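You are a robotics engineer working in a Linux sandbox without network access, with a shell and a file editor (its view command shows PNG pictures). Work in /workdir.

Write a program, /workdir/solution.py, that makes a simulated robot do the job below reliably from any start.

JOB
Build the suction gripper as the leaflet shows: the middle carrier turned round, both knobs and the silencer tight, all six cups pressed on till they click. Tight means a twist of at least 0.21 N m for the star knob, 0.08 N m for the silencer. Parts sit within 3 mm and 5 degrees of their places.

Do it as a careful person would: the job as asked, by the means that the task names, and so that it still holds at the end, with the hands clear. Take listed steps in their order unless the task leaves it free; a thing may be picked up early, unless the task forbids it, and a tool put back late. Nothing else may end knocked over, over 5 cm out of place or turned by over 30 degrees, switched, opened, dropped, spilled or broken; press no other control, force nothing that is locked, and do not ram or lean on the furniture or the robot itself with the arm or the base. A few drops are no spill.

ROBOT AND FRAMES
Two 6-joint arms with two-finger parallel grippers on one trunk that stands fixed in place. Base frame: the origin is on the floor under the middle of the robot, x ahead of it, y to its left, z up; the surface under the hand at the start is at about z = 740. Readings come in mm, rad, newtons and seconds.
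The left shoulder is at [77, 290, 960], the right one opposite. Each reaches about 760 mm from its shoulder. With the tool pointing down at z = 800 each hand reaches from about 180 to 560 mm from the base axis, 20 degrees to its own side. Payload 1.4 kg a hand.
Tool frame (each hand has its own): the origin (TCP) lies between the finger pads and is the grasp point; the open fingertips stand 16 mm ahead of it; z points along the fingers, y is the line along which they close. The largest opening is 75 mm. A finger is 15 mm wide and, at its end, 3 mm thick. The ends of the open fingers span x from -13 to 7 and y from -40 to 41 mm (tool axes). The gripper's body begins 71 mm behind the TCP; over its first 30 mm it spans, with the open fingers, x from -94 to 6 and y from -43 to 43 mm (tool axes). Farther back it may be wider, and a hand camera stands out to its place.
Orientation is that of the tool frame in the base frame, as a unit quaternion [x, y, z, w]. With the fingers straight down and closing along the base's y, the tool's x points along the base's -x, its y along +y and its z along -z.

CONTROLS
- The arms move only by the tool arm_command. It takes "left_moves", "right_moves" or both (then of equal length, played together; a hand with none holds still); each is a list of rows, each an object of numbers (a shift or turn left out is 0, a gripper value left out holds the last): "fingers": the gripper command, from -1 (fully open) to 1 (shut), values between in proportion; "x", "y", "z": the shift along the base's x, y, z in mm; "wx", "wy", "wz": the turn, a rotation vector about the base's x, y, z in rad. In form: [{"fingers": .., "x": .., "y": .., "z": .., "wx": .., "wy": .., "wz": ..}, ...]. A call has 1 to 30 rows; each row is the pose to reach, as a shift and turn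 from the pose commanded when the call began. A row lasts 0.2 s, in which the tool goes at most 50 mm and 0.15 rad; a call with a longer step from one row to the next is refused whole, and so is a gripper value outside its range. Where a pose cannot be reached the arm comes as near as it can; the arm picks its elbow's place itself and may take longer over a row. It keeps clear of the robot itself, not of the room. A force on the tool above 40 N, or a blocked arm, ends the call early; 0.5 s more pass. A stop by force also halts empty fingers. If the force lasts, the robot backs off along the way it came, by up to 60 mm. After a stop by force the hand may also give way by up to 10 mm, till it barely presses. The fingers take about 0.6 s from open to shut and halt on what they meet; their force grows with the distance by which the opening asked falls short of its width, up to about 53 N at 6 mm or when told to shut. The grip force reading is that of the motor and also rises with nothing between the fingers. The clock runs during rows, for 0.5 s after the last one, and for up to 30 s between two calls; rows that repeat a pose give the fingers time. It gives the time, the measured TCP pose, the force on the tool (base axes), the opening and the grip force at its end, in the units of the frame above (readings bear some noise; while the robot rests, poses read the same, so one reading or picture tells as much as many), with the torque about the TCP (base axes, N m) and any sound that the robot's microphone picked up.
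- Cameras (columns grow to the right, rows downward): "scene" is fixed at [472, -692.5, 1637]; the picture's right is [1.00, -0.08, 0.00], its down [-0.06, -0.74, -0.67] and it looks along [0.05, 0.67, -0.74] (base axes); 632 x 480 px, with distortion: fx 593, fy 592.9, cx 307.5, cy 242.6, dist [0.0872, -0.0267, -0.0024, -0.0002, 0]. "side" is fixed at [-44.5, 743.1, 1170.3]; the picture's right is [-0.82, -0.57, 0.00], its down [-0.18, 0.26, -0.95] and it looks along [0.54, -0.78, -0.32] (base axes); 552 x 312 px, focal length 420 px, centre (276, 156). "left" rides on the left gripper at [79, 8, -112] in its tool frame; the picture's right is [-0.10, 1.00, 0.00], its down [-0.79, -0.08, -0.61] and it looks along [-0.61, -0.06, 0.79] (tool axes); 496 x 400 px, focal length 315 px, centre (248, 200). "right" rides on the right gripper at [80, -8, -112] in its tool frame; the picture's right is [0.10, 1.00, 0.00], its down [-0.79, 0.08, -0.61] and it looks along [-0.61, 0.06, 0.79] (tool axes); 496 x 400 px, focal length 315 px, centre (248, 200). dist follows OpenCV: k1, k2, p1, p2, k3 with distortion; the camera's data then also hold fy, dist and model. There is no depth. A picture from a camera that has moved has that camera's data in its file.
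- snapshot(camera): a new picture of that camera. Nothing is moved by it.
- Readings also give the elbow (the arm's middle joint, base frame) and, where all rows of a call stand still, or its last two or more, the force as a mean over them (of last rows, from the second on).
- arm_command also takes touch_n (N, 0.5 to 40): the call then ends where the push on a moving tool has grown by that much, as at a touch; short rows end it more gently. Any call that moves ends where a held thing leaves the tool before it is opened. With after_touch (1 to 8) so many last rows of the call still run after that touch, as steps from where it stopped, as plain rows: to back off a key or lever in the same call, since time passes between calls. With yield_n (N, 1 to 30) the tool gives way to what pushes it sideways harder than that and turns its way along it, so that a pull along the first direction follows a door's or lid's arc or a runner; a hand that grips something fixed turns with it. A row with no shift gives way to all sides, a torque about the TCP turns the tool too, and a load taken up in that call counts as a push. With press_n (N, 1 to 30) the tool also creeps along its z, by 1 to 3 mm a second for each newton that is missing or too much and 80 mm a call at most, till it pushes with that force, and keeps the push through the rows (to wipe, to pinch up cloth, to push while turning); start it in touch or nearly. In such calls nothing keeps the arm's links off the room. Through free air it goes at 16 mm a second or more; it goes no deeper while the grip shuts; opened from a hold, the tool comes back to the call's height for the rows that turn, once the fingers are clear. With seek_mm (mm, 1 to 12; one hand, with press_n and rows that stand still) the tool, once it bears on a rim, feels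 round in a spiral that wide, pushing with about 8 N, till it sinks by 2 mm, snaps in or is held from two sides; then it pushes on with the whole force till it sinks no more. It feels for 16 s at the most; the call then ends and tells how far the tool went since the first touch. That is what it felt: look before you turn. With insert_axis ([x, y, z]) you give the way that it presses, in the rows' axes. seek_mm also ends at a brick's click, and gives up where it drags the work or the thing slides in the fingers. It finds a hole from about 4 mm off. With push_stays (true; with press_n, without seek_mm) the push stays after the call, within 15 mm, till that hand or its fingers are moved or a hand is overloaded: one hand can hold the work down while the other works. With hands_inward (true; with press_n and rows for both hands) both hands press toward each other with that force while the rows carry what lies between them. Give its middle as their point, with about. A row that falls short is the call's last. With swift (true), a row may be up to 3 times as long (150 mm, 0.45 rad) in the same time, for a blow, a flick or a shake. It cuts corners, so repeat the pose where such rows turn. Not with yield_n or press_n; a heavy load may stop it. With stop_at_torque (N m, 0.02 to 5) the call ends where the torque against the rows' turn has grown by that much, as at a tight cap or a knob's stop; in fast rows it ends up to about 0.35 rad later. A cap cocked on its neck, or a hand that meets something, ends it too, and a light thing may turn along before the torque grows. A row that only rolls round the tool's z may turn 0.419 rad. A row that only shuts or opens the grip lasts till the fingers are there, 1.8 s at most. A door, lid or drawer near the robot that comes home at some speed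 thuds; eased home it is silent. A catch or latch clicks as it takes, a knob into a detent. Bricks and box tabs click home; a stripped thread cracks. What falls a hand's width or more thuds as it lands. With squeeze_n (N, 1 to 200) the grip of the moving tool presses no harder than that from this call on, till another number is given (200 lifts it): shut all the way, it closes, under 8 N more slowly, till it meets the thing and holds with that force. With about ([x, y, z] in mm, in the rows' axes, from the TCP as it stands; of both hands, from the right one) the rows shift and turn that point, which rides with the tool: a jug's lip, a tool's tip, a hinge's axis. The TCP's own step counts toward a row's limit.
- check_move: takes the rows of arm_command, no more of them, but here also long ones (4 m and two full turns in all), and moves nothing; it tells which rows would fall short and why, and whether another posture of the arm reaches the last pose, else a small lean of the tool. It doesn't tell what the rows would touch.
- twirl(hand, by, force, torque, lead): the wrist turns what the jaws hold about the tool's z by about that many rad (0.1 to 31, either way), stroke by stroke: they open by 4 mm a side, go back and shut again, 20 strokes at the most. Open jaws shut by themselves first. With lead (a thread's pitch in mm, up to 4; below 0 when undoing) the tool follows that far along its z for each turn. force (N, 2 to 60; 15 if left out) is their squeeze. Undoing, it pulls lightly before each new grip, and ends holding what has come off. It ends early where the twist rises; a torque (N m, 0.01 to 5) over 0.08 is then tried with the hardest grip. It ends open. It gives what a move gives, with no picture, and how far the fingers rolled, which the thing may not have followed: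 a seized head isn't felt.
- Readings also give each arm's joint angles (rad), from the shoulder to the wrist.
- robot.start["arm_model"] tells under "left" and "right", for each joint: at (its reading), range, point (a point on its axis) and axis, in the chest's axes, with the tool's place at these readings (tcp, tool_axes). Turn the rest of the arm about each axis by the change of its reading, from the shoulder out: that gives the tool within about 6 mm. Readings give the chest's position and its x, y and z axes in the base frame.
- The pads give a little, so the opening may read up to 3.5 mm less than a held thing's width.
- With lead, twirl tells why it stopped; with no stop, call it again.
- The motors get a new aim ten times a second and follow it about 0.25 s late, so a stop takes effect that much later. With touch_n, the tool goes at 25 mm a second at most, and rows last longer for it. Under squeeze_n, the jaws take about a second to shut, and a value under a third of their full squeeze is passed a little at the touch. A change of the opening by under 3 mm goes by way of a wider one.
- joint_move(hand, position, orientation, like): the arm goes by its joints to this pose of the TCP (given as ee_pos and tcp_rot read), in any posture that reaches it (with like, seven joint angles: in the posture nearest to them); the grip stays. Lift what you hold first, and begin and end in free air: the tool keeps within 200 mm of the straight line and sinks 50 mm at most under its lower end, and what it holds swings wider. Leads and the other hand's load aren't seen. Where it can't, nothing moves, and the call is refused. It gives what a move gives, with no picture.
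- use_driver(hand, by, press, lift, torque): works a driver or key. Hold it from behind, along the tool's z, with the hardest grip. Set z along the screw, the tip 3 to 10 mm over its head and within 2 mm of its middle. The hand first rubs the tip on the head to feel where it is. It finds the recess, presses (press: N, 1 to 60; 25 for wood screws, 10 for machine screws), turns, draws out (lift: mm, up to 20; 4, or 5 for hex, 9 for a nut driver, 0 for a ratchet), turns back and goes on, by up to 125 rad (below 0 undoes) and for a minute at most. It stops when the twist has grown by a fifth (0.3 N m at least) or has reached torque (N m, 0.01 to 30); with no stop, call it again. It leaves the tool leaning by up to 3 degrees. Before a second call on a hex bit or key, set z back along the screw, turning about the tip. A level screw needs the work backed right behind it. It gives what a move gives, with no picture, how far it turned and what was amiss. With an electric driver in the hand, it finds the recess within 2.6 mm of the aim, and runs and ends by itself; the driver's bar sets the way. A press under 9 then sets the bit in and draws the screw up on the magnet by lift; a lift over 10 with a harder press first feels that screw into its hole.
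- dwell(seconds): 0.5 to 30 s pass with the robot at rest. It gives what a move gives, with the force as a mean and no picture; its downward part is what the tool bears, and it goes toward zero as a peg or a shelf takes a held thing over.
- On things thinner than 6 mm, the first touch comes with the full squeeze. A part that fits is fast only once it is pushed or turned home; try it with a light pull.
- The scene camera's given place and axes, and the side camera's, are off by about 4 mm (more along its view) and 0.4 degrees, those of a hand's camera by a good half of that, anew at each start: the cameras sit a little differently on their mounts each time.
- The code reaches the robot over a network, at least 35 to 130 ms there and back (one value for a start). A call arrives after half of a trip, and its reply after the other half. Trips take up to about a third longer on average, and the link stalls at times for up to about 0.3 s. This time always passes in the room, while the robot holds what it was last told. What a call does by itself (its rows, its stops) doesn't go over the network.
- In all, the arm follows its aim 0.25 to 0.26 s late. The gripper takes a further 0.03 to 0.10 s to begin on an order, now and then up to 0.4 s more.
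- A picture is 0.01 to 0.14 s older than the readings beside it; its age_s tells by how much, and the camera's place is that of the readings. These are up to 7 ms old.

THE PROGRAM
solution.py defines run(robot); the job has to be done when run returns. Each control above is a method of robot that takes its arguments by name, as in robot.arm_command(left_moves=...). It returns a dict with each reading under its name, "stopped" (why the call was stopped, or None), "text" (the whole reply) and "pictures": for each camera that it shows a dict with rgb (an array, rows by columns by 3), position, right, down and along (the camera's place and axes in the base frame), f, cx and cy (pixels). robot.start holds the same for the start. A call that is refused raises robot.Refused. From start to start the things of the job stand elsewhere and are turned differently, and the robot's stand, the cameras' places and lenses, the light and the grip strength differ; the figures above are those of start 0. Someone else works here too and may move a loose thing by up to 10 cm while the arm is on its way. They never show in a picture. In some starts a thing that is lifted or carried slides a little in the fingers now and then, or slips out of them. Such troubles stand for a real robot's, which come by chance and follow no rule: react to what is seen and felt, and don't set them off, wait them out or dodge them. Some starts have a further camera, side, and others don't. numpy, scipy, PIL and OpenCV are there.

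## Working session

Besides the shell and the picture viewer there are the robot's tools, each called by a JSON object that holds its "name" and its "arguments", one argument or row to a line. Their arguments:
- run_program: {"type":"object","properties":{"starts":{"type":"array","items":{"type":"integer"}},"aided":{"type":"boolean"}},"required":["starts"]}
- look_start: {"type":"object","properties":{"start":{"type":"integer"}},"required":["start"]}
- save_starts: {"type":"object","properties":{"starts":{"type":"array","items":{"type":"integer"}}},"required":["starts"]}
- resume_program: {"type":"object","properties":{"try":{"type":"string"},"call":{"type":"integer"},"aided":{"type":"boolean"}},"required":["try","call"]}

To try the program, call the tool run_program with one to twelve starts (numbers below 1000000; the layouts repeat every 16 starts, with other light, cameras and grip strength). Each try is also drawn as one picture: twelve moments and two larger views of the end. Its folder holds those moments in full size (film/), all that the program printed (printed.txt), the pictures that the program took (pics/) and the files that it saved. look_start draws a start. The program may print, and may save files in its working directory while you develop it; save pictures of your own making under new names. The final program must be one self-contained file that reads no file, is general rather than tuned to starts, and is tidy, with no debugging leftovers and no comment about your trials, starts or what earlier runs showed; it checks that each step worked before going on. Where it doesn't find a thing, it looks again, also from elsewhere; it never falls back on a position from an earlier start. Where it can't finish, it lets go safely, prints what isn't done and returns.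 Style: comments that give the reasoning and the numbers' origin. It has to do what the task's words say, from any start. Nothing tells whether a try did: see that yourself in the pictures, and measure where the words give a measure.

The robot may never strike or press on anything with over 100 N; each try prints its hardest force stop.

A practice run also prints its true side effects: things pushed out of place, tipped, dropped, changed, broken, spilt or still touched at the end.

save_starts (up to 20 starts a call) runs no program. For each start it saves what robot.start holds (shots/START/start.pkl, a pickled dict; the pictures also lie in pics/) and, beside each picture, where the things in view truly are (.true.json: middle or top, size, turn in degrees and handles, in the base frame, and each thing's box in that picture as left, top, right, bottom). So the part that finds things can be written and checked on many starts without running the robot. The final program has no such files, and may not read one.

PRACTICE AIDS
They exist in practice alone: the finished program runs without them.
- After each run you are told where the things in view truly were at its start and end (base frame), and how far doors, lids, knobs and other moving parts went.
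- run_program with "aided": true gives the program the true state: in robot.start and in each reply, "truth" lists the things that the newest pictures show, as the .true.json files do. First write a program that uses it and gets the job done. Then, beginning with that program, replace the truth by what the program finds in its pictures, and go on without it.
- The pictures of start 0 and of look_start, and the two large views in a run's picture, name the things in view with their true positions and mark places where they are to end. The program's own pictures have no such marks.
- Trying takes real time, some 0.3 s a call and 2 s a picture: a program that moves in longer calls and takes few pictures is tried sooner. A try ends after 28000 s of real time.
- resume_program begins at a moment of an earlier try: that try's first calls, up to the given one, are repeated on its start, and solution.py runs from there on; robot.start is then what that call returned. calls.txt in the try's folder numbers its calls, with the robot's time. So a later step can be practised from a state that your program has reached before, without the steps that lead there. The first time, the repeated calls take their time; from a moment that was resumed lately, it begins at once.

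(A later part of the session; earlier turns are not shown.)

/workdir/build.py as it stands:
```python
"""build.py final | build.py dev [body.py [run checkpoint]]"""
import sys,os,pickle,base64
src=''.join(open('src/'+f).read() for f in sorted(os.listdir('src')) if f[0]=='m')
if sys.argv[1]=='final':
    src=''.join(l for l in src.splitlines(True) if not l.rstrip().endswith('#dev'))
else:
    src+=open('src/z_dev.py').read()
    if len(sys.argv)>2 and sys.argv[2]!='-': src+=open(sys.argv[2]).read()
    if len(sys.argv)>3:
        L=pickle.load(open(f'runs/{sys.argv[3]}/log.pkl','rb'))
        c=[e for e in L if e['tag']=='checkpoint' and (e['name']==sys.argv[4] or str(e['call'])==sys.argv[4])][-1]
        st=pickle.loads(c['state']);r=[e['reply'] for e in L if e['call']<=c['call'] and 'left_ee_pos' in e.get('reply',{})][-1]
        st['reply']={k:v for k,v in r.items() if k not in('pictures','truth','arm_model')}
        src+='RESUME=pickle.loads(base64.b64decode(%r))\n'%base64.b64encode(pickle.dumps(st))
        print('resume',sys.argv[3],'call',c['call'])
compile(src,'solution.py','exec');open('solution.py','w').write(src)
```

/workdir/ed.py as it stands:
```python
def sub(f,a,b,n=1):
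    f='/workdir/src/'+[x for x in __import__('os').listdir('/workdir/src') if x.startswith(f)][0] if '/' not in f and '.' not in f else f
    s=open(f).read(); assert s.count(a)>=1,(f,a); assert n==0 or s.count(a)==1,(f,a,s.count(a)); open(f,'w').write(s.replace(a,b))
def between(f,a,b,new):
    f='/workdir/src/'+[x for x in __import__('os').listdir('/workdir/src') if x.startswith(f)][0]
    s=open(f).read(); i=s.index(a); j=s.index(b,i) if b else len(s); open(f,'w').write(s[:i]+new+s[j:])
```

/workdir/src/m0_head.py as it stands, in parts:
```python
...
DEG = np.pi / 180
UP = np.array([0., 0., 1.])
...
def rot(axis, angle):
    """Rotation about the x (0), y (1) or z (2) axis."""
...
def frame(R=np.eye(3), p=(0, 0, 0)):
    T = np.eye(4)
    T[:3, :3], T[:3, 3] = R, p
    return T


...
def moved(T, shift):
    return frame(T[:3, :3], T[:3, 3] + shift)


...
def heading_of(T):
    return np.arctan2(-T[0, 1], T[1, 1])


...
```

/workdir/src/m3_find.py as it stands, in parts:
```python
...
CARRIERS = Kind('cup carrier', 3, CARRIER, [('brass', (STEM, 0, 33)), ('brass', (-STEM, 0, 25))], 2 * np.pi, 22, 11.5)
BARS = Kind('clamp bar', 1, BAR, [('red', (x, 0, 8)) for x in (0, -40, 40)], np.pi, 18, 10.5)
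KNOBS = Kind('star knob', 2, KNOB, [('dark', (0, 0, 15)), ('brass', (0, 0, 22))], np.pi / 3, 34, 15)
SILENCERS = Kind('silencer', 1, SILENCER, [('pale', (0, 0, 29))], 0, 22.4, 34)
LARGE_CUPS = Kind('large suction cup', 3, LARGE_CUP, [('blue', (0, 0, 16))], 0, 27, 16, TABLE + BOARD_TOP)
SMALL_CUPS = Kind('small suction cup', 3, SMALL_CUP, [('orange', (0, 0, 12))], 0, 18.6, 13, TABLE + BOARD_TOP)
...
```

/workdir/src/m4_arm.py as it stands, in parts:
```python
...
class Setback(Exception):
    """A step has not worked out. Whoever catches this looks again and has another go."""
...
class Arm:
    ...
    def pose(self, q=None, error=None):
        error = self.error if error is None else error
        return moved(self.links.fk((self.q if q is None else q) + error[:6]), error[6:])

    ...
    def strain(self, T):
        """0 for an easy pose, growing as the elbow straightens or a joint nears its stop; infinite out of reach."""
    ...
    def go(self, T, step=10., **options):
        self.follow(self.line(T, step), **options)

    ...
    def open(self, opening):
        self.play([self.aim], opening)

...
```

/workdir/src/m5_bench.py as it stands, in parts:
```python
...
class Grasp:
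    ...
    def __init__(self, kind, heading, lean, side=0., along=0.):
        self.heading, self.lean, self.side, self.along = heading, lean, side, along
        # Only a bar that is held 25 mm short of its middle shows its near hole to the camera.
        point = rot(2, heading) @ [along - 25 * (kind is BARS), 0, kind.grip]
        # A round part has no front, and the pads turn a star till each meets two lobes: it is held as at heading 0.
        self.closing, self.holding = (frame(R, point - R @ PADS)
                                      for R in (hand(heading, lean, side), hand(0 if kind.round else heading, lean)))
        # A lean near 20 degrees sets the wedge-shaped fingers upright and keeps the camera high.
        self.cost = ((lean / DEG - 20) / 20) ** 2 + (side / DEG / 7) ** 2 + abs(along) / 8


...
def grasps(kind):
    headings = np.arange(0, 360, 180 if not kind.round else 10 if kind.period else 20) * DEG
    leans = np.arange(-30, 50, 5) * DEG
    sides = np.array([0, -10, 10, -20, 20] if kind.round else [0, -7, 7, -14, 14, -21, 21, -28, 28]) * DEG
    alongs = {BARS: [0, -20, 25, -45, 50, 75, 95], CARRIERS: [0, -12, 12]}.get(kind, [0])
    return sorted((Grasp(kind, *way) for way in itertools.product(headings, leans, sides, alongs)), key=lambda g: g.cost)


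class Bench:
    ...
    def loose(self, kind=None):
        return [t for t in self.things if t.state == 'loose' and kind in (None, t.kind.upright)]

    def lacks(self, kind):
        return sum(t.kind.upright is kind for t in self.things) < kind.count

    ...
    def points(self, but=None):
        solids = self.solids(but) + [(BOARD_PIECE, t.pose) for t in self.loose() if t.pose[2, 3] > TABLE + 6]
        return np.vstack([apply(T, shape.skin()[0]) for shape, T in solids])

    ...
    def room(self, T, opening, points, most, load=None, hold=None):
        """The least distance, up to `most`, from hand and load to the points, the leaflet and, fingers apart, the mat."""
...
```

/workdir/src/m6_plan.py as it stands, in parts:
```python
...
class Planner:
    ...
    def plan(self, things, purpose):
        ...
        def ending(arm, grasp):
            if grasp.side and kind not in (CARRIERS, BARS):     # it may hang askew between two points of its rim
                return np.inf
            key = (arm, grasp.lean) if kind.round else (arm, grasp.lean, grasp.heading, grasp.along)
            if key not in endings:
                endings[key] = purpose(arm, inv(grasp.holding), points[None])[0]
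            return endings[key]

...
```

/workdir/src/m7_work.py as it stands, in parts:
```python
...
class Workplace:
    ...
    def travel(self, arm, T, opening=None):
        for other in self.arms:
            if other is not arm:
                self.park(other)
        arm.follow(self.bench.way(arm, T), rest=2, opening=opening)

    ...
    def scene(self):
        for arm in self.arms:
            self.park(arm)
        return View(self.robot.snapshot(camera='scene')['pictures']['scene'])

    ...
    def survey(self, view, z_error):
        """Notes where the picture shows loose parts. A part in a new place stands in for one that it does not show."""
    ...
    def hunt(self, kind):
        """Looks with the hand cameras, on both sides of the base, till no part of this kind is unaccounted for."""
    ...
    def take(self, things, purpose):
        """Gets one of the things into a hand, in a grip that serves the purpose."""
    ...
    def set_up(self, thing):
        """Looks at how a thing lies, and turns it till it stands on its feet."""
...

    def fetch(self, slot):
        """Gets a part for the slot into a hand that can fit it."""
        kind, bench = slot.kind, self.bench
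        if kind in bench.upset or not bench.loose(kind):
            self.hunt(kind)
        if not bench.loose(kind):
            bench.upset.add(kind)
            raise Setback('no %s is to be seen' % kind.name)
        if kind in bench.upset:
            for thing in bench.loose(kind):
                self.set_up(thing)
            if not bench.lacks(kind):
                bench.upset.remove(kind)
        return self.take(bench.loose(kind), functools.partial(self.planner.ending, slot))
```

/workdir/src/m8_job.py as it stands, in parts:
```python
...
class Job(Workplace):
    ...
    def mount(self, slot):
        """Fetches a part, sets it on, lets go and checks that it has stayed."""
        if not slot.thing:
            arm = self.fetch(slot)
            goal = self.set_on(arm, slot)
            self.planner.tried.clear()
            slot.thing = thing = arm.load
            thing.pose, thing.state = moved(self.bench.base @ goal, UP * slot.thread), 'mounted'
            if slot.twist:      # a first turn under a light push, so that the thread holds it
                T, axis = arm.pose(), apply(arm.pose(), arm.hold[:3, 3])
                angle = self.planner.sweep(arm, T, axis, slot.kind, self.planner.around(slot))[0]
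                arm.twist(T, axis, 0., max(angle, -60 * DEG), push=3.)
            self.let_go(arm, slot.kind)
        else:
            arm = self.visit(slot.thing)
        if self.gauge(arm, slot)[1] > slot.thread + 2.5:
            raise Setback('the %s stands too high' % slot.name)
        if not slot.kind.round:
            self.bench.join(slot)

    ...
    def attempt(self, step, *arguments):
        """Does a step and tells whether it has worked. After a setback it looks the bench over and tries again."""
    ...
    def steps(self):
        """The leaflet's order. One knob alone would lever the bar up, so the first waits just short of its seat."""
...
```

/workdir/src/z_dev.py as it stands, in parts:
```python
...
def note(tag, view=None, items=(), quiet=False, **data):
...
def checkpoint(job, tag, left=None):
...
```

```bash
cd /workdir; export OMP_NUM_THREADS=1; cat > /tmp/e.py <<'E'
import sys;sys.path.insert(0,'/workdir')
from ed import *
sub('m5',"along - 25 * (kind is BARS)","along - 25 * (kind.upright is BARS)")
sub('m5',"alongs = {BARS: [0, -20, 25, -45, 50, 75, 95], CARRIERS: [0, -12, 12]}.get(kind, [0])","alongs = [0, -20, 25, -45, 50, 75, 95] if kind.upright is BARS else [0, -12, 12] if kind is CARRIERS else [0]")
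sub('m6',"if grasp.side and kind not in (CARRIERS, BARS):     # it may hang askew between two points of its rim","if (grasp.side or grasp.along) and kind not in (CARRIERS, BARS):    # it may hang askew on its round sides")
between('m7','    def fetch(self','','''    def round_up(self, kind):
        """The loose parts of a kind, after any that has been lost is found again and stands."""
        bench = self.bench
        if kind in bench.upset or not bench.loose(kind):
            self.hunt(kind)
        if not bench.loose(kind):
            bench.upset.add(kind)
            raise Setback('no %s is to be seen' % kind.name)
        if kind in bench.upset:
            for thing in bench.loose(kind):
                self.set_up(thing)
            if not bench.lacks(kind):
                bench.upset.remove(kind)
        return bench.loose(kind)
''')
sub('m8',"arm = self.fetch(slot)","arm = self.take(self.round_up(slot.kind), functools.partial(self.planner.ending, slot))")
E
python3 /tmp/e.py; cat > bdrop.py <<'E'
def body(robot):
    job = Job(robot)
    for step in list(job.steps())[:9]:
        checkpoint(job, step[0], 1); job.attempt(*step[1:])
    rng = np.random.default_rng(int(abs(robot.start['left_ee_pos'][0]) * 10))
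    def states(kind):
        r = robot.snapshot(camera='scene')
        return [(t['centre'], t['tilt']) for t in r.get('truth', []) if t['name'] == kind.name]
    for n, kind in enumerate(ORDER):
        checkpoint(job, 'drop %d %s' % (n, kind.name), 1)
        def drop():
            things = job.round_up(kind)
            arm = job.take([things[rng.integers(len(things))]], lambda arm, hold, points: (0, None))
            for _ in range(200):
                tilt = {CARRIERS: 50, BARS: 60}.get(kind, rng.uniform(0, 50)) * rng.choice([-1, 1])
                R = arm.pose()[:3, :3]; h = rot(2, heading_of(arm.pose()))
                T = frame(h @ rot(0, tilt * DEG) @ h.T @ R, arm.pose()[:3, 3] + UP * (20 if kind is BARS else 50) + rng.normal(size=3) * [15, 15, 0] * (1 + _ / 30))
                if arm.strain(T) < np.inf and job.bench.room(T, 50, job.bench.points(), 10, arm.load, arm.hold) >= 10: break
            else: T = moved(arm.pose(), UP * 60)
            job.travel(arm, T)
            arm.open(50); arm.go(moved(arm.pose(), UP * 30)); arm.open(0)
        if not job.attempt(drop): continue
        job.attempt(job.finish); print(kind.name, 'dropped', states(kind)); note('DROPPED', s=str(states(kind)))
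        checkpoint(job, 'recover %d %s' % (n, kind.name), 1)
        job.survey(job.scene(), .01)
        ok = job.attempt(job.round_up, kind); job.attempt(job.finish)
        print('   recovered', ok, len(job.bench.loose(kind)), states(kind)); note('RECOVERED', s=str(states(kind)))
ORDER = [CARRIERS, BARS, KNOBS, SILENCERS, LARGE_CUPS, SMALL_CUPS, CARRIERS]
E
python3 build.py dev bdrop.py; timeout 560 python3 p6.py 2,3,4,5,6,7,8,10,11,13 2 1
```

```text
F2 clamp bar layout 7 601 246 yaw 103 | l h-76 l20 s7 -> 490 360 -172 | l h7 l5 s0 end 9.4 at 330 80 h-99 tool tilt 45 part tilt 45 | 29s
F2 clamp bar layout 8 612 253 yaw -79 | l h-79 l30 s7 -> 490 400 -76 | l h103 l5 s0 end 9.1 at 330 120 h-78 tool tilt 45 part tilt 45 | 20s
F3 star knob layout 1 645 -140 yaw 14 | r h14 l35 s0 -> 490 -320 -92 | r h87 l25 s0 end 0.2 at 330 -160 h-92 tool tilt 33 part tilt 0 | 70s
F3 star knob layout 4 591 -20 yaw 44 NONE | 27s
F4 star knob layout 6 574 -60 yaw 10 NONE | 4s
F4 star knob layout 12 633 -103 yaw 33 | r h33 l35 s0 -> 370 -40 99 | l h-80 l45 s0 end 2.5 at 330 0 h-167 tool tilt 35 part tilt 10 | 17s
F5 star knob layout 10 513 -117 yaw 91 | r h91 l45 s0 end 4.0 at 330 -320 h-49 tool tilt 35 part tilt 100 | 5s
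F5 star knob layout 12 650 -94 yaw -111 | r h48 l45 s0 end 4.1 at 330 -360 h-57 tool tilt 35 part tilt 100 | 4s
F6 silencer layout 3 468 -363 yaw 130 | r h-49 l35 s0 end 3.8 at 330 -360 h-147 tool tilt 40 part tilt 14 | 21s
F6 silencer layout 13 608 -300 yaw -177 | r h2 l45 s0 end 1.7 at 330 -360 h-147 tool tilt 40 part tilt 4 | 15s
F7 silencer layout 15 487 -301 yaw -102 | r h-22 l45 s0 end 4.2 at 330 -360 h-57 tool tilt 35 part tilt 100 | 5s
F7 silencer layout 4 623 -173 yaw 32 | r h32 l45 s0 end 4.0 at 330 -80 h129 tool tilt 35 part tilt 100 | 5s
F8 large suction cup layout 15 281 -214 yaw -28 | r h-28 l-10 s0 end 1.7 at 330 -360 h-72 tool tilt 48 part tilt 5 | 9s
F8 large suction cup layout 0 500 -247 yaw 111 | r h-68 l30 s0 end 0.7 at 330 -360 h-132 tool tilt 33 part tilt 0 | 11s
F10 large suction cup layout 12 510 -273 yaw -28 | r h-8 l45 s0 end 4.0 at 330 -360 h-57 tool tilt 35 part tilt 100 | 3s
F10 large suction cup layout 7 430 -203 yaw 68 | r h-11 l45 s0 end 3.8 at 330 -240 h-32 tool tilt 35 part tilt 100 | 3s
F11 small suction cup layout 8 470 -130 yaw -38 | r h-38 l10 s0 -> 370 0 74 | l h-105 l40 s0 end 0.1 at 330 120 h-153 tool tilt 32 part tilt 0 | 46s
F11 small suction cup layout 15 324 -241 yaw 169 | r h-10 l40 s0 end 0.7 at 330 -360 h-132 tool tilt 32 part tilt 0 | 23s
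F13 small suction cup layout 11 304 -121 yaw 125 | l h-14 l40 s0 end 5.0 at 330 120 h-123 tool tilt 35 part tilt 105 | 12s
F13 small suction cup layout 6 348 -115 yaw 83 | r h3 l45 s0 end 4.4 at 330 -120 h123 tool tilt 35 part tilt 100 | 12s
```

{"name": "run_program", "arguments": {
  "starts": [102,104,107,112,11,21],
  "aided": true
}}

```text
start 102: the program ran to its end; ended at 1646 s after 422 calls; force stops 0; side effects: none; picture: runs/018_start102/film.png
truly, at the start (base frame, mm): cup carrier middle [429.0, 187.0, 766.0], turned 35.0 degrees; cup carrier middle [413.0, 264.0, 766.0], turned -6.0 degrees; cup carrier middle [514.0, 383.0, 766.0], turned 7.0 degrees; clamp bar middle [586.0, 222.0, 746.0], turned -88.0 degrees; large suction cup middle [454.0, -93.0, 762.0], turned -95.0 degrees; small suction cup middle [407.0, -89.0, 759.0], turned -95.0 degrees; large suction cup middle [450.0, -138.0, 762.0], turned -95.0 degrees; small suction cup middle [402.0, -134.0, 759.0], turned -95.0 degrees; large suction cup middle [446.0, -183.0, 762.0], turned -95.0 degrees; small suction cup middle [398.0, -179.0, 759.0], turned -95.0 degrees; star knob middle [612.0, -65.0, 751.0], turned -104.0 degrees; star knob middle [532.0, -179.0, 751.0], turned -56.0 degrees; silencer middle [553.0, -311.0, 762.0], turned -74.0 degrees; peg board middle [426.0, -136.0, 748.0], turned -95.0 degrees
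truly, at the end (base frame, mm): cup carrier middle [429.0, 187.0, 766.0], turned 35.0 degrees; cup carrier middle [385.0, 259.0, 751.0], turned -16.0 degrees; cup carrier middle [514.0, 383.0, 766.0], turned 7.0 degrees; clamp bar middle [628.0, 232.0, 746.0], turned -82.0 degrees; large suction cup middle [470.0, -91.0, 762.0], turned -96.0 degrees; small suction cup middle [405.0, -89.0, 759.0], turned -95.0 degrees; large suction cup middle [449.0, -138.0, 762.0], turned -95.0 degrees; small suction cup middle [428.0, -128.0, 759.0], turned -95.0 degrees; large suction cup middle [445.0, -183.0, 762.0], turned -95.0 degrees; small suction cup middle [397.0, -179.0, 759.0], turned -95.0 degrees; star knob middle [294.0, -76.0, 754.0], turned 111.0 degrees; star knob middle [532.0, -179.0, 751.0], turned -56.0 degrees; silencer middle [621.0, -215.0, 762.0], turned -75.0 degrees; peg board middle [425.0, -136.0, 748.0], turned -95.0 degrees
cup carrier dropped [([429.0, 187.0, 766.0], 0), ([415.0, 273.0, 766.0], 0), ([514.0, 383.0, 766.0], 0)]
Setback: the cup carrier is not where it was.
Setback: the cup carrier is not where it was.
   recovered True 3 [([429.0, 187.0, 766.0], 0), ([415.0, 273.0, 766.0], 0), ([514.0, 383.0, 766.0], 0)]
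clamp bar dropped [([628.0, 232.0, 746.0], 0)]
   recovered True 1 [([628.0, 232.0, 746.0], 0)]
star knob dropped [([701.0, -81.0, 751.0], 180), ([532.0, -179.0, 751.0], 0)]
Setback: the fingers have missed the star knob.
Setback: the star knob is not where it was.
Setback: the star knob is not where it was.
Setback: the star knob is not where it was.
Setback: the fingers have missed the star knob.
Setback: the star knob is not where it was.
   recovered False 1 [([294.0, -76.0, 754.0], 55), ([532.0, -179.0, 751.0], 0)]
Setback: the silencer is not where it was.
silencer dropped [([621.0, -215.0, 762.0], 0)]
   recovered True 1 [([621.0, -215.0, 762.0], 0)]
large suction cup dropped [([471.0, -91.0, 762.0], 0), ([449.0, -138.0, 762.0], 0), ([446.0, -183.0, 762.0], 0)]
   recovered True 3 [([471.0, -91.0, 762.0], 0), ([449.0, -138.0, 762.0], 0), ([446.0, -183.0, 762.0], 0)]
small suction cup dropped [([405.0, -89.0, 759.0], 0), ([428.0, -128.0, 759.0], 0), ([397.0, -179.0, 759.0], 0)]
   recovered True 3 [([405.0, -89.0, 759.0], 0), ([428.0, -128.0, 759.0], 0), ([397.0, -179.0, 759.0], 0)]
cup carrier dropped [([429.0, 187.0, 766.0], 0), ([385.0, 259.0, 751.0], 90), ([514.0, 383.0, 766.0], 0)]
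Setback: the cup carrier is not where it was.
Setback: the cup carrier is not where it was.
Setback: the cup carrier is not where it was.
Setback: the cup carrier is not where it was.
Setback: the cup carrier is not where it was.
Setback: the cup carrier is not where it was.
   recovered False 2 [([429.0, 187.0, 766.0], 0), ([385.0, 259.0, 751.0], 90), ([514.0, 383.0, 766.0], 0)]
calls 422 real 3109 s

start 104: the program ran to its end; ended at 1761 s after 498 calls; force stops 0; side effects: none; picture: runs/018_start104/film.png
truly, at the start (base frame, mm): cup carrier middle [499.0, 187.0, 766.0], turned 2.0 degrees; cup carrier middle [490.0, 248.0, 766.0], turned -9.0 degrees; cup carrier middle [384.0, 337.0, 766.0], turned 34.0 degrees; clamp bar middle [580.0, 228.0, 746.0], turned -88.0 degrees; large suction cup middle [432.0, -93.0, 762.0], turned -117.0 degrees; small suction cup middle [389.0, -71.0, 759.0], turned -117.0 degrees; large suction cup middle [411.0, -133.0, 762.0], turned -117.0 degrees; small suction cup middle [369.0, -111.0, 759.0], turned -117.0 degrees; large suction cup middle [391.0, -173.0, 762.0], turned -117.0 degrees; small suction cup middle [348.0, -151.0, 759.0], turned -117.0 degrees; star knob middle [658.0, -50.0, 751.0], turned -88.0 degrees; star knob middle [529.0, -176.0, 751.0], turned -42.0 degrees; silencer middle [628.0, -299.0, 762.0], turned -52.0 degrees; peg board middle [390.0, -122.0, 748.0], turned -117.0 degrees
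truly, at the end (base frame, mm): cup carrier middle [499.0, 185.0, 766.0], turned 6.0 degrees; cup carrier middle [524.0, 392.0, 766.0], turned -157.0 degrees; cup carrier middle [384.0, 337.0, 766.0], turned 34.0 degrees; clamp bar middle [610.0, 252.0, 746.0], turned -90.0 degrees; large suction cup middle [431.0, -93.0, 762.0], turned -118.0 degrees; small suction cup middle [389.0, -71.0, 759.0], turned -118.0 degrees; large suction cup middle [411.0, -133.0, 762.0], turned -118.0 degrees; small suction cup middle [368.0, -111.0, 759.0], turned -118.0 degrees; large suction cup middle [412.0, -291.0, 752.0], turned -134.0 degrees; small suction cup middle [318.0, -200.0, 749.0], turned -147.0 degrees; star knob middle [639.0, 0.0, 751.0], turned 166.0 degrees; star knob middle [558.0, -214.0, 751.0], turned -53.0 degrees; silencer middle [491.0, -286.0, 762.0], turned -48.0 degrees; peg board middle [389.0, -122.0, 748.0], turned -118.0 degrees
cup carrier dropped [([499.0, 185.0, 766.0], 0), ([472.0, 221.0, 766.0], 0), ([384.0, 337.0, 766.0], 0)]
Setback: the cup carrier is not where it was.
Setback: the cup carrier is not where it was.
Setback: the cup carrier is not where it was.
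Setback: the cup carrier is not where it was.
Setback: the cup carrier is not where it was.
Setback: the cup carrier is not where it was.
   recovered False 2 [([499.0, 185.0, 766.0], 0), ([472.0, 221.0, 766.0], 0), ([384.0, 337.0, 766.0], 0)]
clamp bar dropped [([610.0, 252.0, 746.0], 180)]
   recovered True 1 [([610.0, 252.0, 746.0], 180)]
star knob dropped [([639.0, 0.0, 751.0], 180), ([529.0, -176.0, 751.0], 0)]
Setback: neither hand gets a view of the star knob.
Setback: neither hand gets a view of the star knob.
Setback: the star knob is not where it was.
Setback: neither hand gets a view of the star knob.
Setback: neither hand gets a view of the star knob.
Setback: neither hand gets a view of the star knob.
   recovered False 2 [([639.0, 0.0, 751.0], 180), ([558.0, -214.0, 751.0], 0)]
silencer dropped [([617.0, -274.0, 751.0], 91)]
   recovered True 1 [([491.0, -286.0, 762.0], 0)]
large suction cup dropped [([432.0, -93.0, 762.0], 0), ([411.0, -133.0, 762.0], 0), ([432.0, -282.0, 754.0], 90)]
   recovered True 3 [([432.0, -93.0, 762.0], 0), ([411.0, -133.0, 762.0], 0), ([412.0, -291.0, 752.0], 0)]
small suction cup dropped [([389.0, -71.0, 759.0], 0), ([368.0, -111.0, 759.0], 0), ([348.0, -136.0, 759.0], 70)]
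Setback: no small suction cup is within reach.
   recovered True 3 [([389.0, -71.0, 759.0], 0), ([368.0, -111.0, 759.0], 0), ([318.0, -200.0, 749.0], 0)]
cup carrier dropped [([499.0, 185.0, 766.0], 0), ([482.0, 254.0, 751.0], 90), ([384.0, 337.0, 766.0], 0)]
Setback: the cup carrier is not where it was.
   recovered True 3 [([499.0, 185.0, 766.0], 0), ([524.0, 392.0, 766.0], 0), ([384.0, 337.0, 766.0], 0)]
calls 498 real 2978 s

start 107: the program ran to its end; ended at 2265 s after 581 calls; force stops 0; side effects: none; picture: runs/018_start107/film.png
truly, at the start (base frame, mm): cup carrier middle [441.0, 198.0, 766.0], turned -21.0 degrees; cup carrier middle [484.0, 263.0, 766.0], turned 2.0 degrees; cup carrier middle [394.0, 352.0, 766.0], turned 35.0 degrees; clamp bar middle [595.0, 237.0, 746.0], turned -108.0 degrees; large suction cup middle [408.0, -90.0, 762.0], turned -97.0 degrees; small suction cup middle [361.0, -83.0, 759.0], turned -97.0 degrees; large suction cup middle [403.0, -134.0, 762.0], turned -97.0 degrees; small suction cup middle [355.0, -128.0, 759.0], turned -97.0 degrees; large suction cup middle [397.0, -179.0, 762.0], turned -97.0 degrees; small suction cup middle [349.0, -173.0, 759.0], turned -97.0 degrees; star knob middle [561.0, -131.0, 751.0], turned -65.0 degrees; star knob middle [590.0, -207.0, 751.0], turned -62.0 degrees; silencer middle [541.0, -343.0, 762.0], turned -108.0 degrees; peg board middle [379.0, -131.0, 748.0], turned -97.0 degrees
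truly, at the end (base frame, mm): cup carrier middle [441.0, 198.0, 766.0], turned -21.0 degrees; cup carrier middle [474.0, 307.0, 751.0], turned 6.0 degrees; cup carrier middle [394.0, 352.0, 766.0], turned 35.0 degrees; clamp bar middle [615.0, 235.0, 746.0], turned -106.0 degrees; large suction cup middle [408.0, -90.0, 762.0], turned -97.0 degrees; small suction cup middle [360.0, -84.0, 759.0], turned -97.0 degrees; large suction cup middle [330.0, -293.0, 752.0], turned -110.0 degrees; small suction cup middle [319.0, -4.0, 749.0], turned -100.0 degrees; large suction cup middle [396.0, -179.0, 762.0], turned -97.0 degrees; small suction cup middle [349.0, -173.0, 759.0], turned -97.0 degrees; star knob middle [486.0, -171.0, 751.0], turned -102.0 degrees; star knob middle [590.0, -207.0, 751.0], turned -62.0 degrees; silencer middle [567.0, -373.0, 762.0], turned -96.0 degrees; gripper leaflet middle [755.0, 88.0, 873.0], turned -92.0 degrees; peg board middle [378.0, -132.0, 748.0], turned -97.0 degrees
cup carrier dropped [([441.0, 198.0, 766.0], 0), ([474.0, 307.0, 751.0], 90), ([394.0, 352.0, 766.0], 0)]
Setback: the cup carrier is not where it was.
Setback: the cup carrier is not where it was.
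Setback: the cup carrier is not where it was.
Setback: the cup carrier is not where it was.
Setback: the cup carrier is not where it was.
Setback: the cup carrier is not where it was.
   recovered False 2 [([441.0, 198.0, 766.0], 0), ([474.0, 307.0, 751.0], 90), ([394.0, 352.0, 766.0], 0)]
clamp bar dropped [([615.0, 235.0, 746.0], 0)]
   recovered True 1 [([615.0, 235.0, 746.0], 0)]
star knob dropped [([549.0, -99.0, 754.0], 55), ([590.0, -207.0, 751.0], 0)]
   recovered True 2 [([486.0, -171.0, 751.0], 0), ([590.0, -207.0, 751.0], 0)]
silencer dropped [([567.0, -373.0, 762.0], 0)]
   recovered True 1 [([567.0, -373.0, 762.0], 0)]
large suction cup dropped [([408.0, -90.0, 762.0], 0), ([474.0, -112.0, 752.0], 180), ([396.0, -179.0, 762.0], 0)]
   recovered True 3 [([408.0, -90.0, 762.0], 0), ([330.0, -293.0, 752.0], 0), ([396.0, -179.0, 762.0], 0)]
small suction cup dropped [([360.0, -84.0, 759.0], 0), ([315.0, -98.0, 749.0], 180), ([349.0, -173.0, 759.0], 0)]
Setback: the fingers have missed the small suction cup.
Setback: the fingers have missed the small suction cup.
Setback: the small suction cup is not where it was.
Setback: the small suction cup is not where it was.
Setback: the small suction cup is not where it was.
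   recovered True 3 [([360.0, -84.0, 759.0], 0), ([319.0, -4.0, 749.0], 0), ([349.0, -173.0, 759.0], 0)]
Setback: the cup carrier is not where it was.
Setback: the cup carrier is not where it was.
Setback: the cup carrier is not where it was.
Setback: the cup carrier is not where it was.
Setback: the cup carrier is not where it was.
Setback: the cup carrier is not where it was.
calls 581 real 3672 s

start 112: the program ran to its end; ended at 1539 s after 502 calls; force stops 0; side effects: none; picture: runs/018_start112/film.png
truly, at the start (base frame, mm): cup carrier middle [486.0, 157.0, 766.0], turned 10.0 degrees; cup carrier middle [448.0, 229.0, 766.0], turned -22.0 degrees; cup carrier middle [408.0, 332.0, 766.0], turned 17.0 degrees; clamp bar middle [540.0, 316.0, 746.0], turned -83.0 degrees; large suction cup middle [442.0, -176.0, 762.0], turned -92.0 degrees; small suction cup middle [394.0, -174.0, 759.0], turned -92.0 degrees; large suction cup middle [440.0, -221.0, 762.0], turned -92.0 degrees; small suction cup middle [392.0, -219.0, 759.0], turned -92.0 degrees; large suction cup middle [439.0, -266.0, 762.0], turned -92.0 degrees; small suction cup middle [391.0, -264.0, 759.0], turned -92.0 degrees; star knob middle [539.0, -184.0, 751.0], turned -99.0 degrees; star knob middle [568.0, -117.0, 751.0], turned -106.0 degrees; silencer middle [671.0, -294.0, 762.0], turned -81.0 degrees; peg board middle [416.0, -220.0, 748.0], turned -92.0 degrees
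truly, at the end (base frame, mm): cup carrier middle [486.0, 157.0, 766.0], turned 10.0 degrees; cup carrier middle [424.0, 215.0, 766.0], turned -176.0 degrees; cup carrier middle [381.0, 359.0, 766.0], turned 9.0 degrees; clamp bar middle [568.0, 342.0, 746.0], turned -85.0 degrees; large suction cup middle [493.0, -197.0, 752.0], turned -129.0 degrees; small suction cup middle [379.0, -187.0, 760.0], turned -58.0 degrees; large suction cup middle [441.0, -221.0, 762.0], turned -92.0 degrees; small suction cup middle [393.0, -219.0, 759.0], turned -92.0 degrees; large suction cup middle [439.0, -266.0, 762.0], turned -92.0 degrees; small suction cup middle [391.0, -264.0, 759.0], turned -92.0 degrees; star knob middle [330.0, -33.0, 751.0], turned 70.0 degrees; star knob middle [574.0, -104.0, 751.0], turned -63.0 degrees; silencer middle [365.0, -88.0, 762.0], turned -117.0 degrees; peg board middle [417.0, -220.0, 748.0], turned -92.0 degrees
cup carrier dropped [([486.0, 157.0, 766.0], 0), ([420.0, 243.0, 751.0], 90), ([408.0, 332.0, 766.0], 0)]
   recovered True 3 [([486.0, 157.0, 766.0], 0), ([424.0, 215.0, 766.0], 0), ([408.0, 332.0, 766.0], 0)]
clamp bar dropped [([568.0, 342.0, 746.0], 0)]
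   recovered True 1 [([568.0, 342.0, 746.0], 0)]
star knob dropped [([561.0, -158.0, 751.0], 180), ([574.0, -104.0, 751.0], 0)]
Setback: the star knob does not get back on its feet.
   recovered True 2 [([330.0, -33.0, 751.0], 0), ([574.0, -104.0, 751.0], 0)]
silencer dropped [([690.0, -206.0, 751.0], 91)]
   recovered True 1 [([365.0, -88.0, 762.0], 0)]
large suction cup dropped [([493.0, -197.0, 752.0], 180), ([441.0, -221.0, 762.0], 0), ([439.0, -266.0, 762.0], 0)]
Setback: the large suction cup is not where it was.
Setback: the large suction cup is not where it was.
Setback: the large suction cup is not where it was.
Setback: the large suction cup is not where it was.
Setback: the large suction cup is not where it was.
Setback: the large suction cup is not where it was.
   recovered False 2 [([493.0, -197.0, 752.0], 180), ([441.0, -221.0, 762.0], 0), ([439.0, -266.0, 762.0], 0)]
small suction cup dropped [([379.0, -187.0, 760.0], 92), ([393.0, -219.0, 759.0], 0), ([391.0, -264.0, 759.0], 0)]
   recovered True 2 [([379.0, -187.0, 760.0], 92), ([393.0, -219.0, 759.0], 0), ([391.0, -264.0, 759.0], 0)]
cup carrier dropped [([486.0, 157.0, 766.0], 0), ([424.0, 215.0, 766.0], 0), ([402.0, 326.0, 751.0], 90)]
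   recovered True 3 [([486.0, 157.0, 766.0], 0), ([424.0, 215.0, 766.0], 0), ([381.0, 359.0, 766.0], 0)]
calls 502 real 2364 s

start 11: the program ran to its end; ended at 2167 s after 497 calls; force stops 0; side effects: none; picture: runs/018_start11/film.png
truly, at the start (base frame, mm): cup carrier middle [441.0, 198.0, 766.0], turned -21.0 degrees; cup carrier middle [484.0, 263.0, 766.0], turned 2.0 degrees; cup carrier middle [394.0, 352.0, 766.0], turned 35.0 degrees; clamp bar middle [595.0, 237.0, 746.0], turned -108.0 degrees; large suction cup middle [408.0, -90.0, 762.0], turned -97.0 degrees; small suction cup middle [361.0, -83.0, 759.0], turned -97.0 degrees; large suction cup middle [403.0, -134.0, 762.0], turned -97.0 degrees; small suction cup middle [355.0, -128.0, 759.0], turned -97.0 degrees; large suction cup middle [397.0, -179.0, 762.0], turned -97.0 degrees; small suction cup middle [349.0, -173.0, 759.0], turned -97.0 degrees; star knob middle [561.0, -131.0, 751.0], turned -65.0 degrees; star knob middle [590.0, -207.0, 751.0], turned -62.0 degrees; silencer middle [541.0, -343.0, 762.0], turned -108.0 degrees; peg board middle [379.0, -131.0, 748.0], turned -97.0 degrees
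truly, at the end (base frame, mm): cup carrier middle [428.0, 206.0, 766.0], turned -35.0 degrees; cup carrier middle [517.0, 432.0, 766.0], turned -151.0 degrees; cup carrier middle [394.0, 352.0, 766.0], turned 35.0 degrees; clamp bar middle [640.0, 241.0, 746.0], turned -105.0 degrees; large suction cup middle [390.0, -103.0, 764.0], turned -11.0 degrees; small suction cup middle [360.0, -84.0, 759.0], turned -97.0 degrees; large suction cup middle [402.0, -134.0, 762.0], turned -96.0 degrees; small suction cup middle [380.0, -146.0, 759.0], turned -80.0 degrees; large suction cup middle [397.0, -179.0, 762.0], turned -97.0 degrees; small suction cup middle [349.0, -173.0, 759.0], turned -97.0 degrees; star knob middle [561.0, -131.0, 751.0], turned -65.0 degrees; star knob middle [691.0, -302.0, 751.0], turned -124.0 degrees; silencer middle [668.0, -342.0, 751.0], turned -90.0 degrees; peg board middle [378.0, -131.0, 748.0], turned -97.0 degrees
not where it was.
Setback: the cup carrier is not where it was.
Setback: the cup carrier is not where it was.
Setback: the cup carrier is not where it was.
Setback: the cup carrier is not where it was.
Setback: the cup carrier is not where it was.
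   recovered False 2 [([440.0, 196.0, 766.0], 0), ([517.0, 432.0, 766.0], 0), ([394.0, 352.0, 766.0], 0)]
clamp bar dropped [([640.0, 241.0, 746.0], 0)]
   recovered True 1 [([640.0, 241.0, 746.0], 0)]
star knob dropped [([561.0, -131.0, 751.0], 0), ([691.0, -302.0, 751.0], 0)]
   recovered True 2 [([561.0, -131.0, 751.0], 0), ([691.0, -302.0, 751.0], 0)]
silencer dropped [([668.0, -342.0, 751.0], 91)]
Setback: the silencer is not where it was.
Setback: the silencer is not where it was.
Setback: the silencer is not where it was.
Setback: the silencer is not where it was.
Setback: the silencer is not where it was.
Setback: the silencer is not where it was.
   recovered False 0 [([668.0, -342.0, 751.0], 91)]
large suction cup dropped [([390.0, -103.0, 764.0], 90), ([402.0, -134.0, 762.0], 0), ([397.0, -179.0, 762.0], 0)]
Setback: no large suction cup is within reach.
Setback: the large suction cup is not where it was.
Setback: no large suction cup is within reach.
Setback: no large suction cup is within reach.
Setback: no large suction cup is within reach.
Setback: the large suction cup is not where it was.
   recovered False 2 [([390.0, -103.0, 764.0], 90), ([402.0, -134.0, 762.0], 0), ([397.0, -179.0, 762.0], 0)]
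small suction cup dropped [([360.0, -84.0, 759.0], 0), ([380.0, -146.0, 759.0], 70), ([349.0, -173.0, 759.0], 0)]
Setback: no small suction cup is within reach.
Setback: no small suction cup is within reach.
Setback: the small suction cup is not where it was.
Setback: no small suction cup is within reach.
Setback: no small suction cup is within reach.
Setback: no small suction cup is within reach.
   recovered False 3 [([360.0, -84.0, 759.0], 0), ([380.0, -146.0, 759.0], 70), ([349.0, -173.0, 759.0], 0)]
cup carrier dropped [([428.0, 206.0, 766.0], 0), ([517.0, 432.0, 766.0], 0), ([394.0, 352.0, 766.0], 0)]
Setback: the cup carrier is not where it was.
Setback: the cup carrier is not where it was.
Setback: the cup carrier is not where it was.
Setback: the cup carrier is not where it was.
Setback: the cup carrier is not where it was.
Setback: the cup carrier is not where it was.
   recovered False 2 [([428.0, 206.0, 766.0], 0), ([517.0, 432.0, 766.0], 0), ([394.0, 352.0, 766.0], 0)]
calls 497 real 3664 s

start 21: the program ran to its end; ended at 2002 s after 481 calls; force stops 0; side effects: none; picture: runs/018_start21/film.png
truly, at the start (base frame, mm): cup carrier middle [508.0, 205.0, 766.0], turned 7.0 degrees; cup carrier middle [482.0, 289.0, 766.0], turned 2.0 degrees; cup carrier middle [462.0, 362.0, 766.0], turned -24.0 degrees; clamp bar middle [633.0, 197.0, 746.0], turned -91.0 degrees; large suction cup middle [518.0, -112.0, 762.0], turned -112.0 degrees; small suction cup middle [474.0, -94.0, 759.0], turned -112.0 degrees; large suction cup middle [501.0, -154.0, 762.0], turned -112.0 degrees; small suction cup middle [457.0, -136.0, 759.0], turned -112.0 degrees; large suction cup middle [484.0, -196.0, 762.0], turned -112.0 degrees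; small suction cup middle [440.0, -177.0, 759.0], turned -112.0 degrees; star knob middle [606.0, -86.0, 751.0], turned -92.0 degrees; star knob middle [610.0, -155.0, 751.0], turned -77.0 degrees; silencer middle [471.0, -297.0, 762.0], turned -81.0 degrees; peg board middle [479.0, -145.0, 748.0], turned -112.0 degrees
truly, at the end (base frame, mm): cup carrier middle [480.0, 203.0, 766.0], turned 7.0 degrees; cup carrier middle [482.0, 289.0, 766.0], turned 2.0 degrees; cup carrier middle [462.0, 362.0, 766.0], turned -24.0 degrees; clamp bar middle [641.0, 198.0, 746.0], turned -91.0 degrees; large suction cup middle [493.0, -119.0, 762.0], turned -123.0 degrees; small suction cup middle [250.0, -191.0, 749.0], turned -54.0 degrees; large suction cup middle [501.0, -154.0, 762.0], turned -112.0 degrees; small suction cup middle [457.0, -135.0, 759.0], turned -112.0 degrees; large suction cup middle [484.0, -195.0, 762.0], turned -112.0 degrees; small suction cup middle [440.0, -177.0, 759.0], turned -112.0 degrees; star knob middle [357.0, -89.0, 751.0], turned -155.0 degrees; star knob middle [610.0, -157.0, 751.0], turned -80.0 degrees; silencer middle [491.0, -338.0, 762.0], turned -7.0 degrees; peg board middle [479.0, -144.0, 748.0], turned -112.0 degrees; gripper leaflet middle [803.0, 23.0, 873.0], turned -78.0 degrees
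cup carrier dropped [([480.0, 202.0, 766.0], 0), ([482.0, 289.0, 766.0], 0), ([462.0, 362.0, 766.0], 0)]
Setback: the cup carrier is not where it was.
Setback: the cup carrier is not where it was.
Setback: the cup carrier is not where it was.
Setback: the cup carrier is not where it was.
Setback: the cup carrier is not where it was.
Setback: the cup carrier is not where it was.
   recovered False 2 [([480.0, 202.0, 766.0], 0), ([482.0, 289.0, 766.0], 0), ([462.0, 362.0, 766.0], 0)]
clamp bar dropped [([641.0, 198.0, 746.0], 0)]
   recovered True 1 [([641.0, 198.0, 746.0], 0)]
star knob dropped [([588.0, -100.0, 755.0], 90), ([610.0, -157.0, 751.0], 0)]
   recovered True 2 [([357.0, -89.0, 751.0], 0), ([610.0, -157.0, 751.0], 0)]
silencer dropped [([505.0, -305.0, 751.0], 91)]
   recovered True 1 [([491.0, -338.0, 762.0], 0)]
large suction cup dropped [([485.0, -120.0, 764.0], 90), ([501.0, -154.0, 762.0], 0), ([484.0, -195.0, 762.0], 0)]
Setback: no large suction cup is within reach.
Setback: no large suction cup is within reach.
Setback: no large suction cup is within reach.
Setback: no large suction cup is within reach.
Setback: no large suction cup is within reach.
Setback: no large suction cup is within reach.
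   recovered False 3 [([485.0, -120.0, 764.0], 90), ([501.0, -154.0, 762.0], 0), ([484.0, -195.0, 762.0], 0)]
small suction cup dropped [([250.0, -191.0, 749.0], 72), ([457.0, -135.0, 759.0], 0), ([440.0, -177.0, 759.0], 0)]
   recovered True 3 [([250.0, -191.0, 749.0], 72), ([457.0, -135.0, 759.0], 0), ([440.0, -177.0, 759.0], 0)]
Setback: the cup carrier is not where it was.
Setback: the cup carrier is not where it was.
Setback: the cup carrier is not where it was.
Setback: the cup carrier is not where it was.
Setback: the cup carrier is not where it was.
Setback: the cup carrier is not where it was.
calls 481 real 3483 s
```

```bash
cd /workdir; export OMP_NUM_THREADS=1; for r in 21 104; do grep -E 'inspect|survey cup|DROPPED|== rec|SETBACK' runs/018_start$r/lines.txt | sed -E 's/  +/ /g' | cut -c1-150 | head -24; echo; done
```

```text
3 survey cup carrier (0.00 0 0.73) (0.00 0 0.65) (0.00 0 0.58) ways=up up up
29 survey cup carrier ways=
48 DROPPED s=[([480.0, 202.0, 766.0], 0), ([482.0, 289.0, 766.0], 0), ([462.0, 362.0, 766.0], 0)]
48 == recover 0 cup carrier (116 s, clock 112)
49 survey cup carrier (0.00 0 0.73) (0.00 0 0.65) (0.00 0 0.60) ways=up up up
51 inspect (0.00 0 0.80) (0.00 0 0.78) (0.00 0 0.70) ways=up up up
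53 inspect (0.00 0 0.79) (0.00 0 0.76) (0.00 0 0.74) ways=up up up
55 inspect (0.00 0 0.74) ways=up
55 SETBACK why=the cup carrier is not where it was
60 survey cup carrier (0.00 0 0.73) (0.00 0 0.65) (0.00 0 0.60) ways=up up up
62 inspect (0.00 0 0.79) (0.00 0 0.76) (0.00 0 0.71) ways=up up up
64 inspect (0.00 0 0.81) (0.00 0 0.73) (0.00 0 0.73) ways=up up up
66 inspect (0.00 0 0.72) ways=up
66 SETBACK why=the cup carrier is not where it was
71 survey cup carrier (0.00 0 0.73) (0.00 0 0.65) (0.00 0 0.60) ways=up up up
73 inspect (0.00 0 0.75) (0.00 0 0.73) (0.00 0 0.53) ways=up up up
75 inspect (0.00 0 0.75) (0.00 0 0.72) (0.00 0 0.59) ways=up up up
77 inspect (0.00 0 0.71) ways=up
77 SETBACK why=the cup carrier is not where it was
82 survey cup carrier (0.00 0 0.72) (0.00 0 0.66) (0.00 0 0.60) ways=up up up
84 inspect (0.00 0 0.78) (0.00 0 0.74) (0.00 0 0.45) ways=up up up
86 inspect (0.00 0 0.81) (0.00 0 0.79) (0.00 0 0.65) (0.00 0 0.46) ways=up up up up
88 inspect (0.00 0 0.69) ways=up
88 SETBACK why=the cup carrier is not where it was

3 survey cup carrier (0.00 0 0.84) (0.00 0 0.77) (0.00 0 0.76) ways=up up up
29 survey cup carrier ways=
31 survey cup carrier ways=
33 survey cup carrier ways=
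35 survey cup carrier (0.00 0 0.86) (0.00 0 0.74) (0.00 0 0.62) ways=up up up
38 survey cup carrier (0.00 0 0.66) (0.00 0 0.64) ways=up up
40 survey cup carrier (0.00 0 0.64) ways=up
42 survey cup carrier (0.00 0 0.78) (0.00 0 0.74) (0.00 0 0.56) ways=up up up
44 survey cup carrier (0.00 0 0.43) ways=up
62 DROPPED s=[([499.0, 185.0, 766.0], 0), ([472.0, 221.0, 766.0], 0), ([384.0, 337.0, 766.0], 0)]
62 == recover 0 cup carrier (186 s, clock 156)
63 survey cup carrier (0.00 0 0.84) (0.00 0 0.81) (0.00 0 0.75) ways=up up up
65 inspect (0.00 0 0.82) (0.00 0 0.78) (0.00 0 0.67) ways=up up up
67 inspect (0.00 0 0.64) ways=up
67 SETBACK why=the cup carrier is not where it was
72 survey cup carrier (0.00 0 0.84) (0.00 0 0.81) (0.00 0 0.76) ways=up up up
74 inspect (0.00 0 0.80) (0.00 0 0.78) (0.00 0 0.75) ways=up up up
76 inspect (0.00 0 0.66) ways=up
78 inspect (0.00 0 0.69) ways=up
78 SETBACK why=the cup carrier is not where it was
83 survey cup carrier (0.00 0 0.83) (0.00 0 0.81) (0.00 0 0.74) ways=up up up
85 inspect (0.00 0 0.75) (0.00 0 0.69) ways=up up
87 inspect (0.00 0 0.68) (0.00 0 0.67) ways=up up
89 inspect (0.00 0 0.68) ways=up
```

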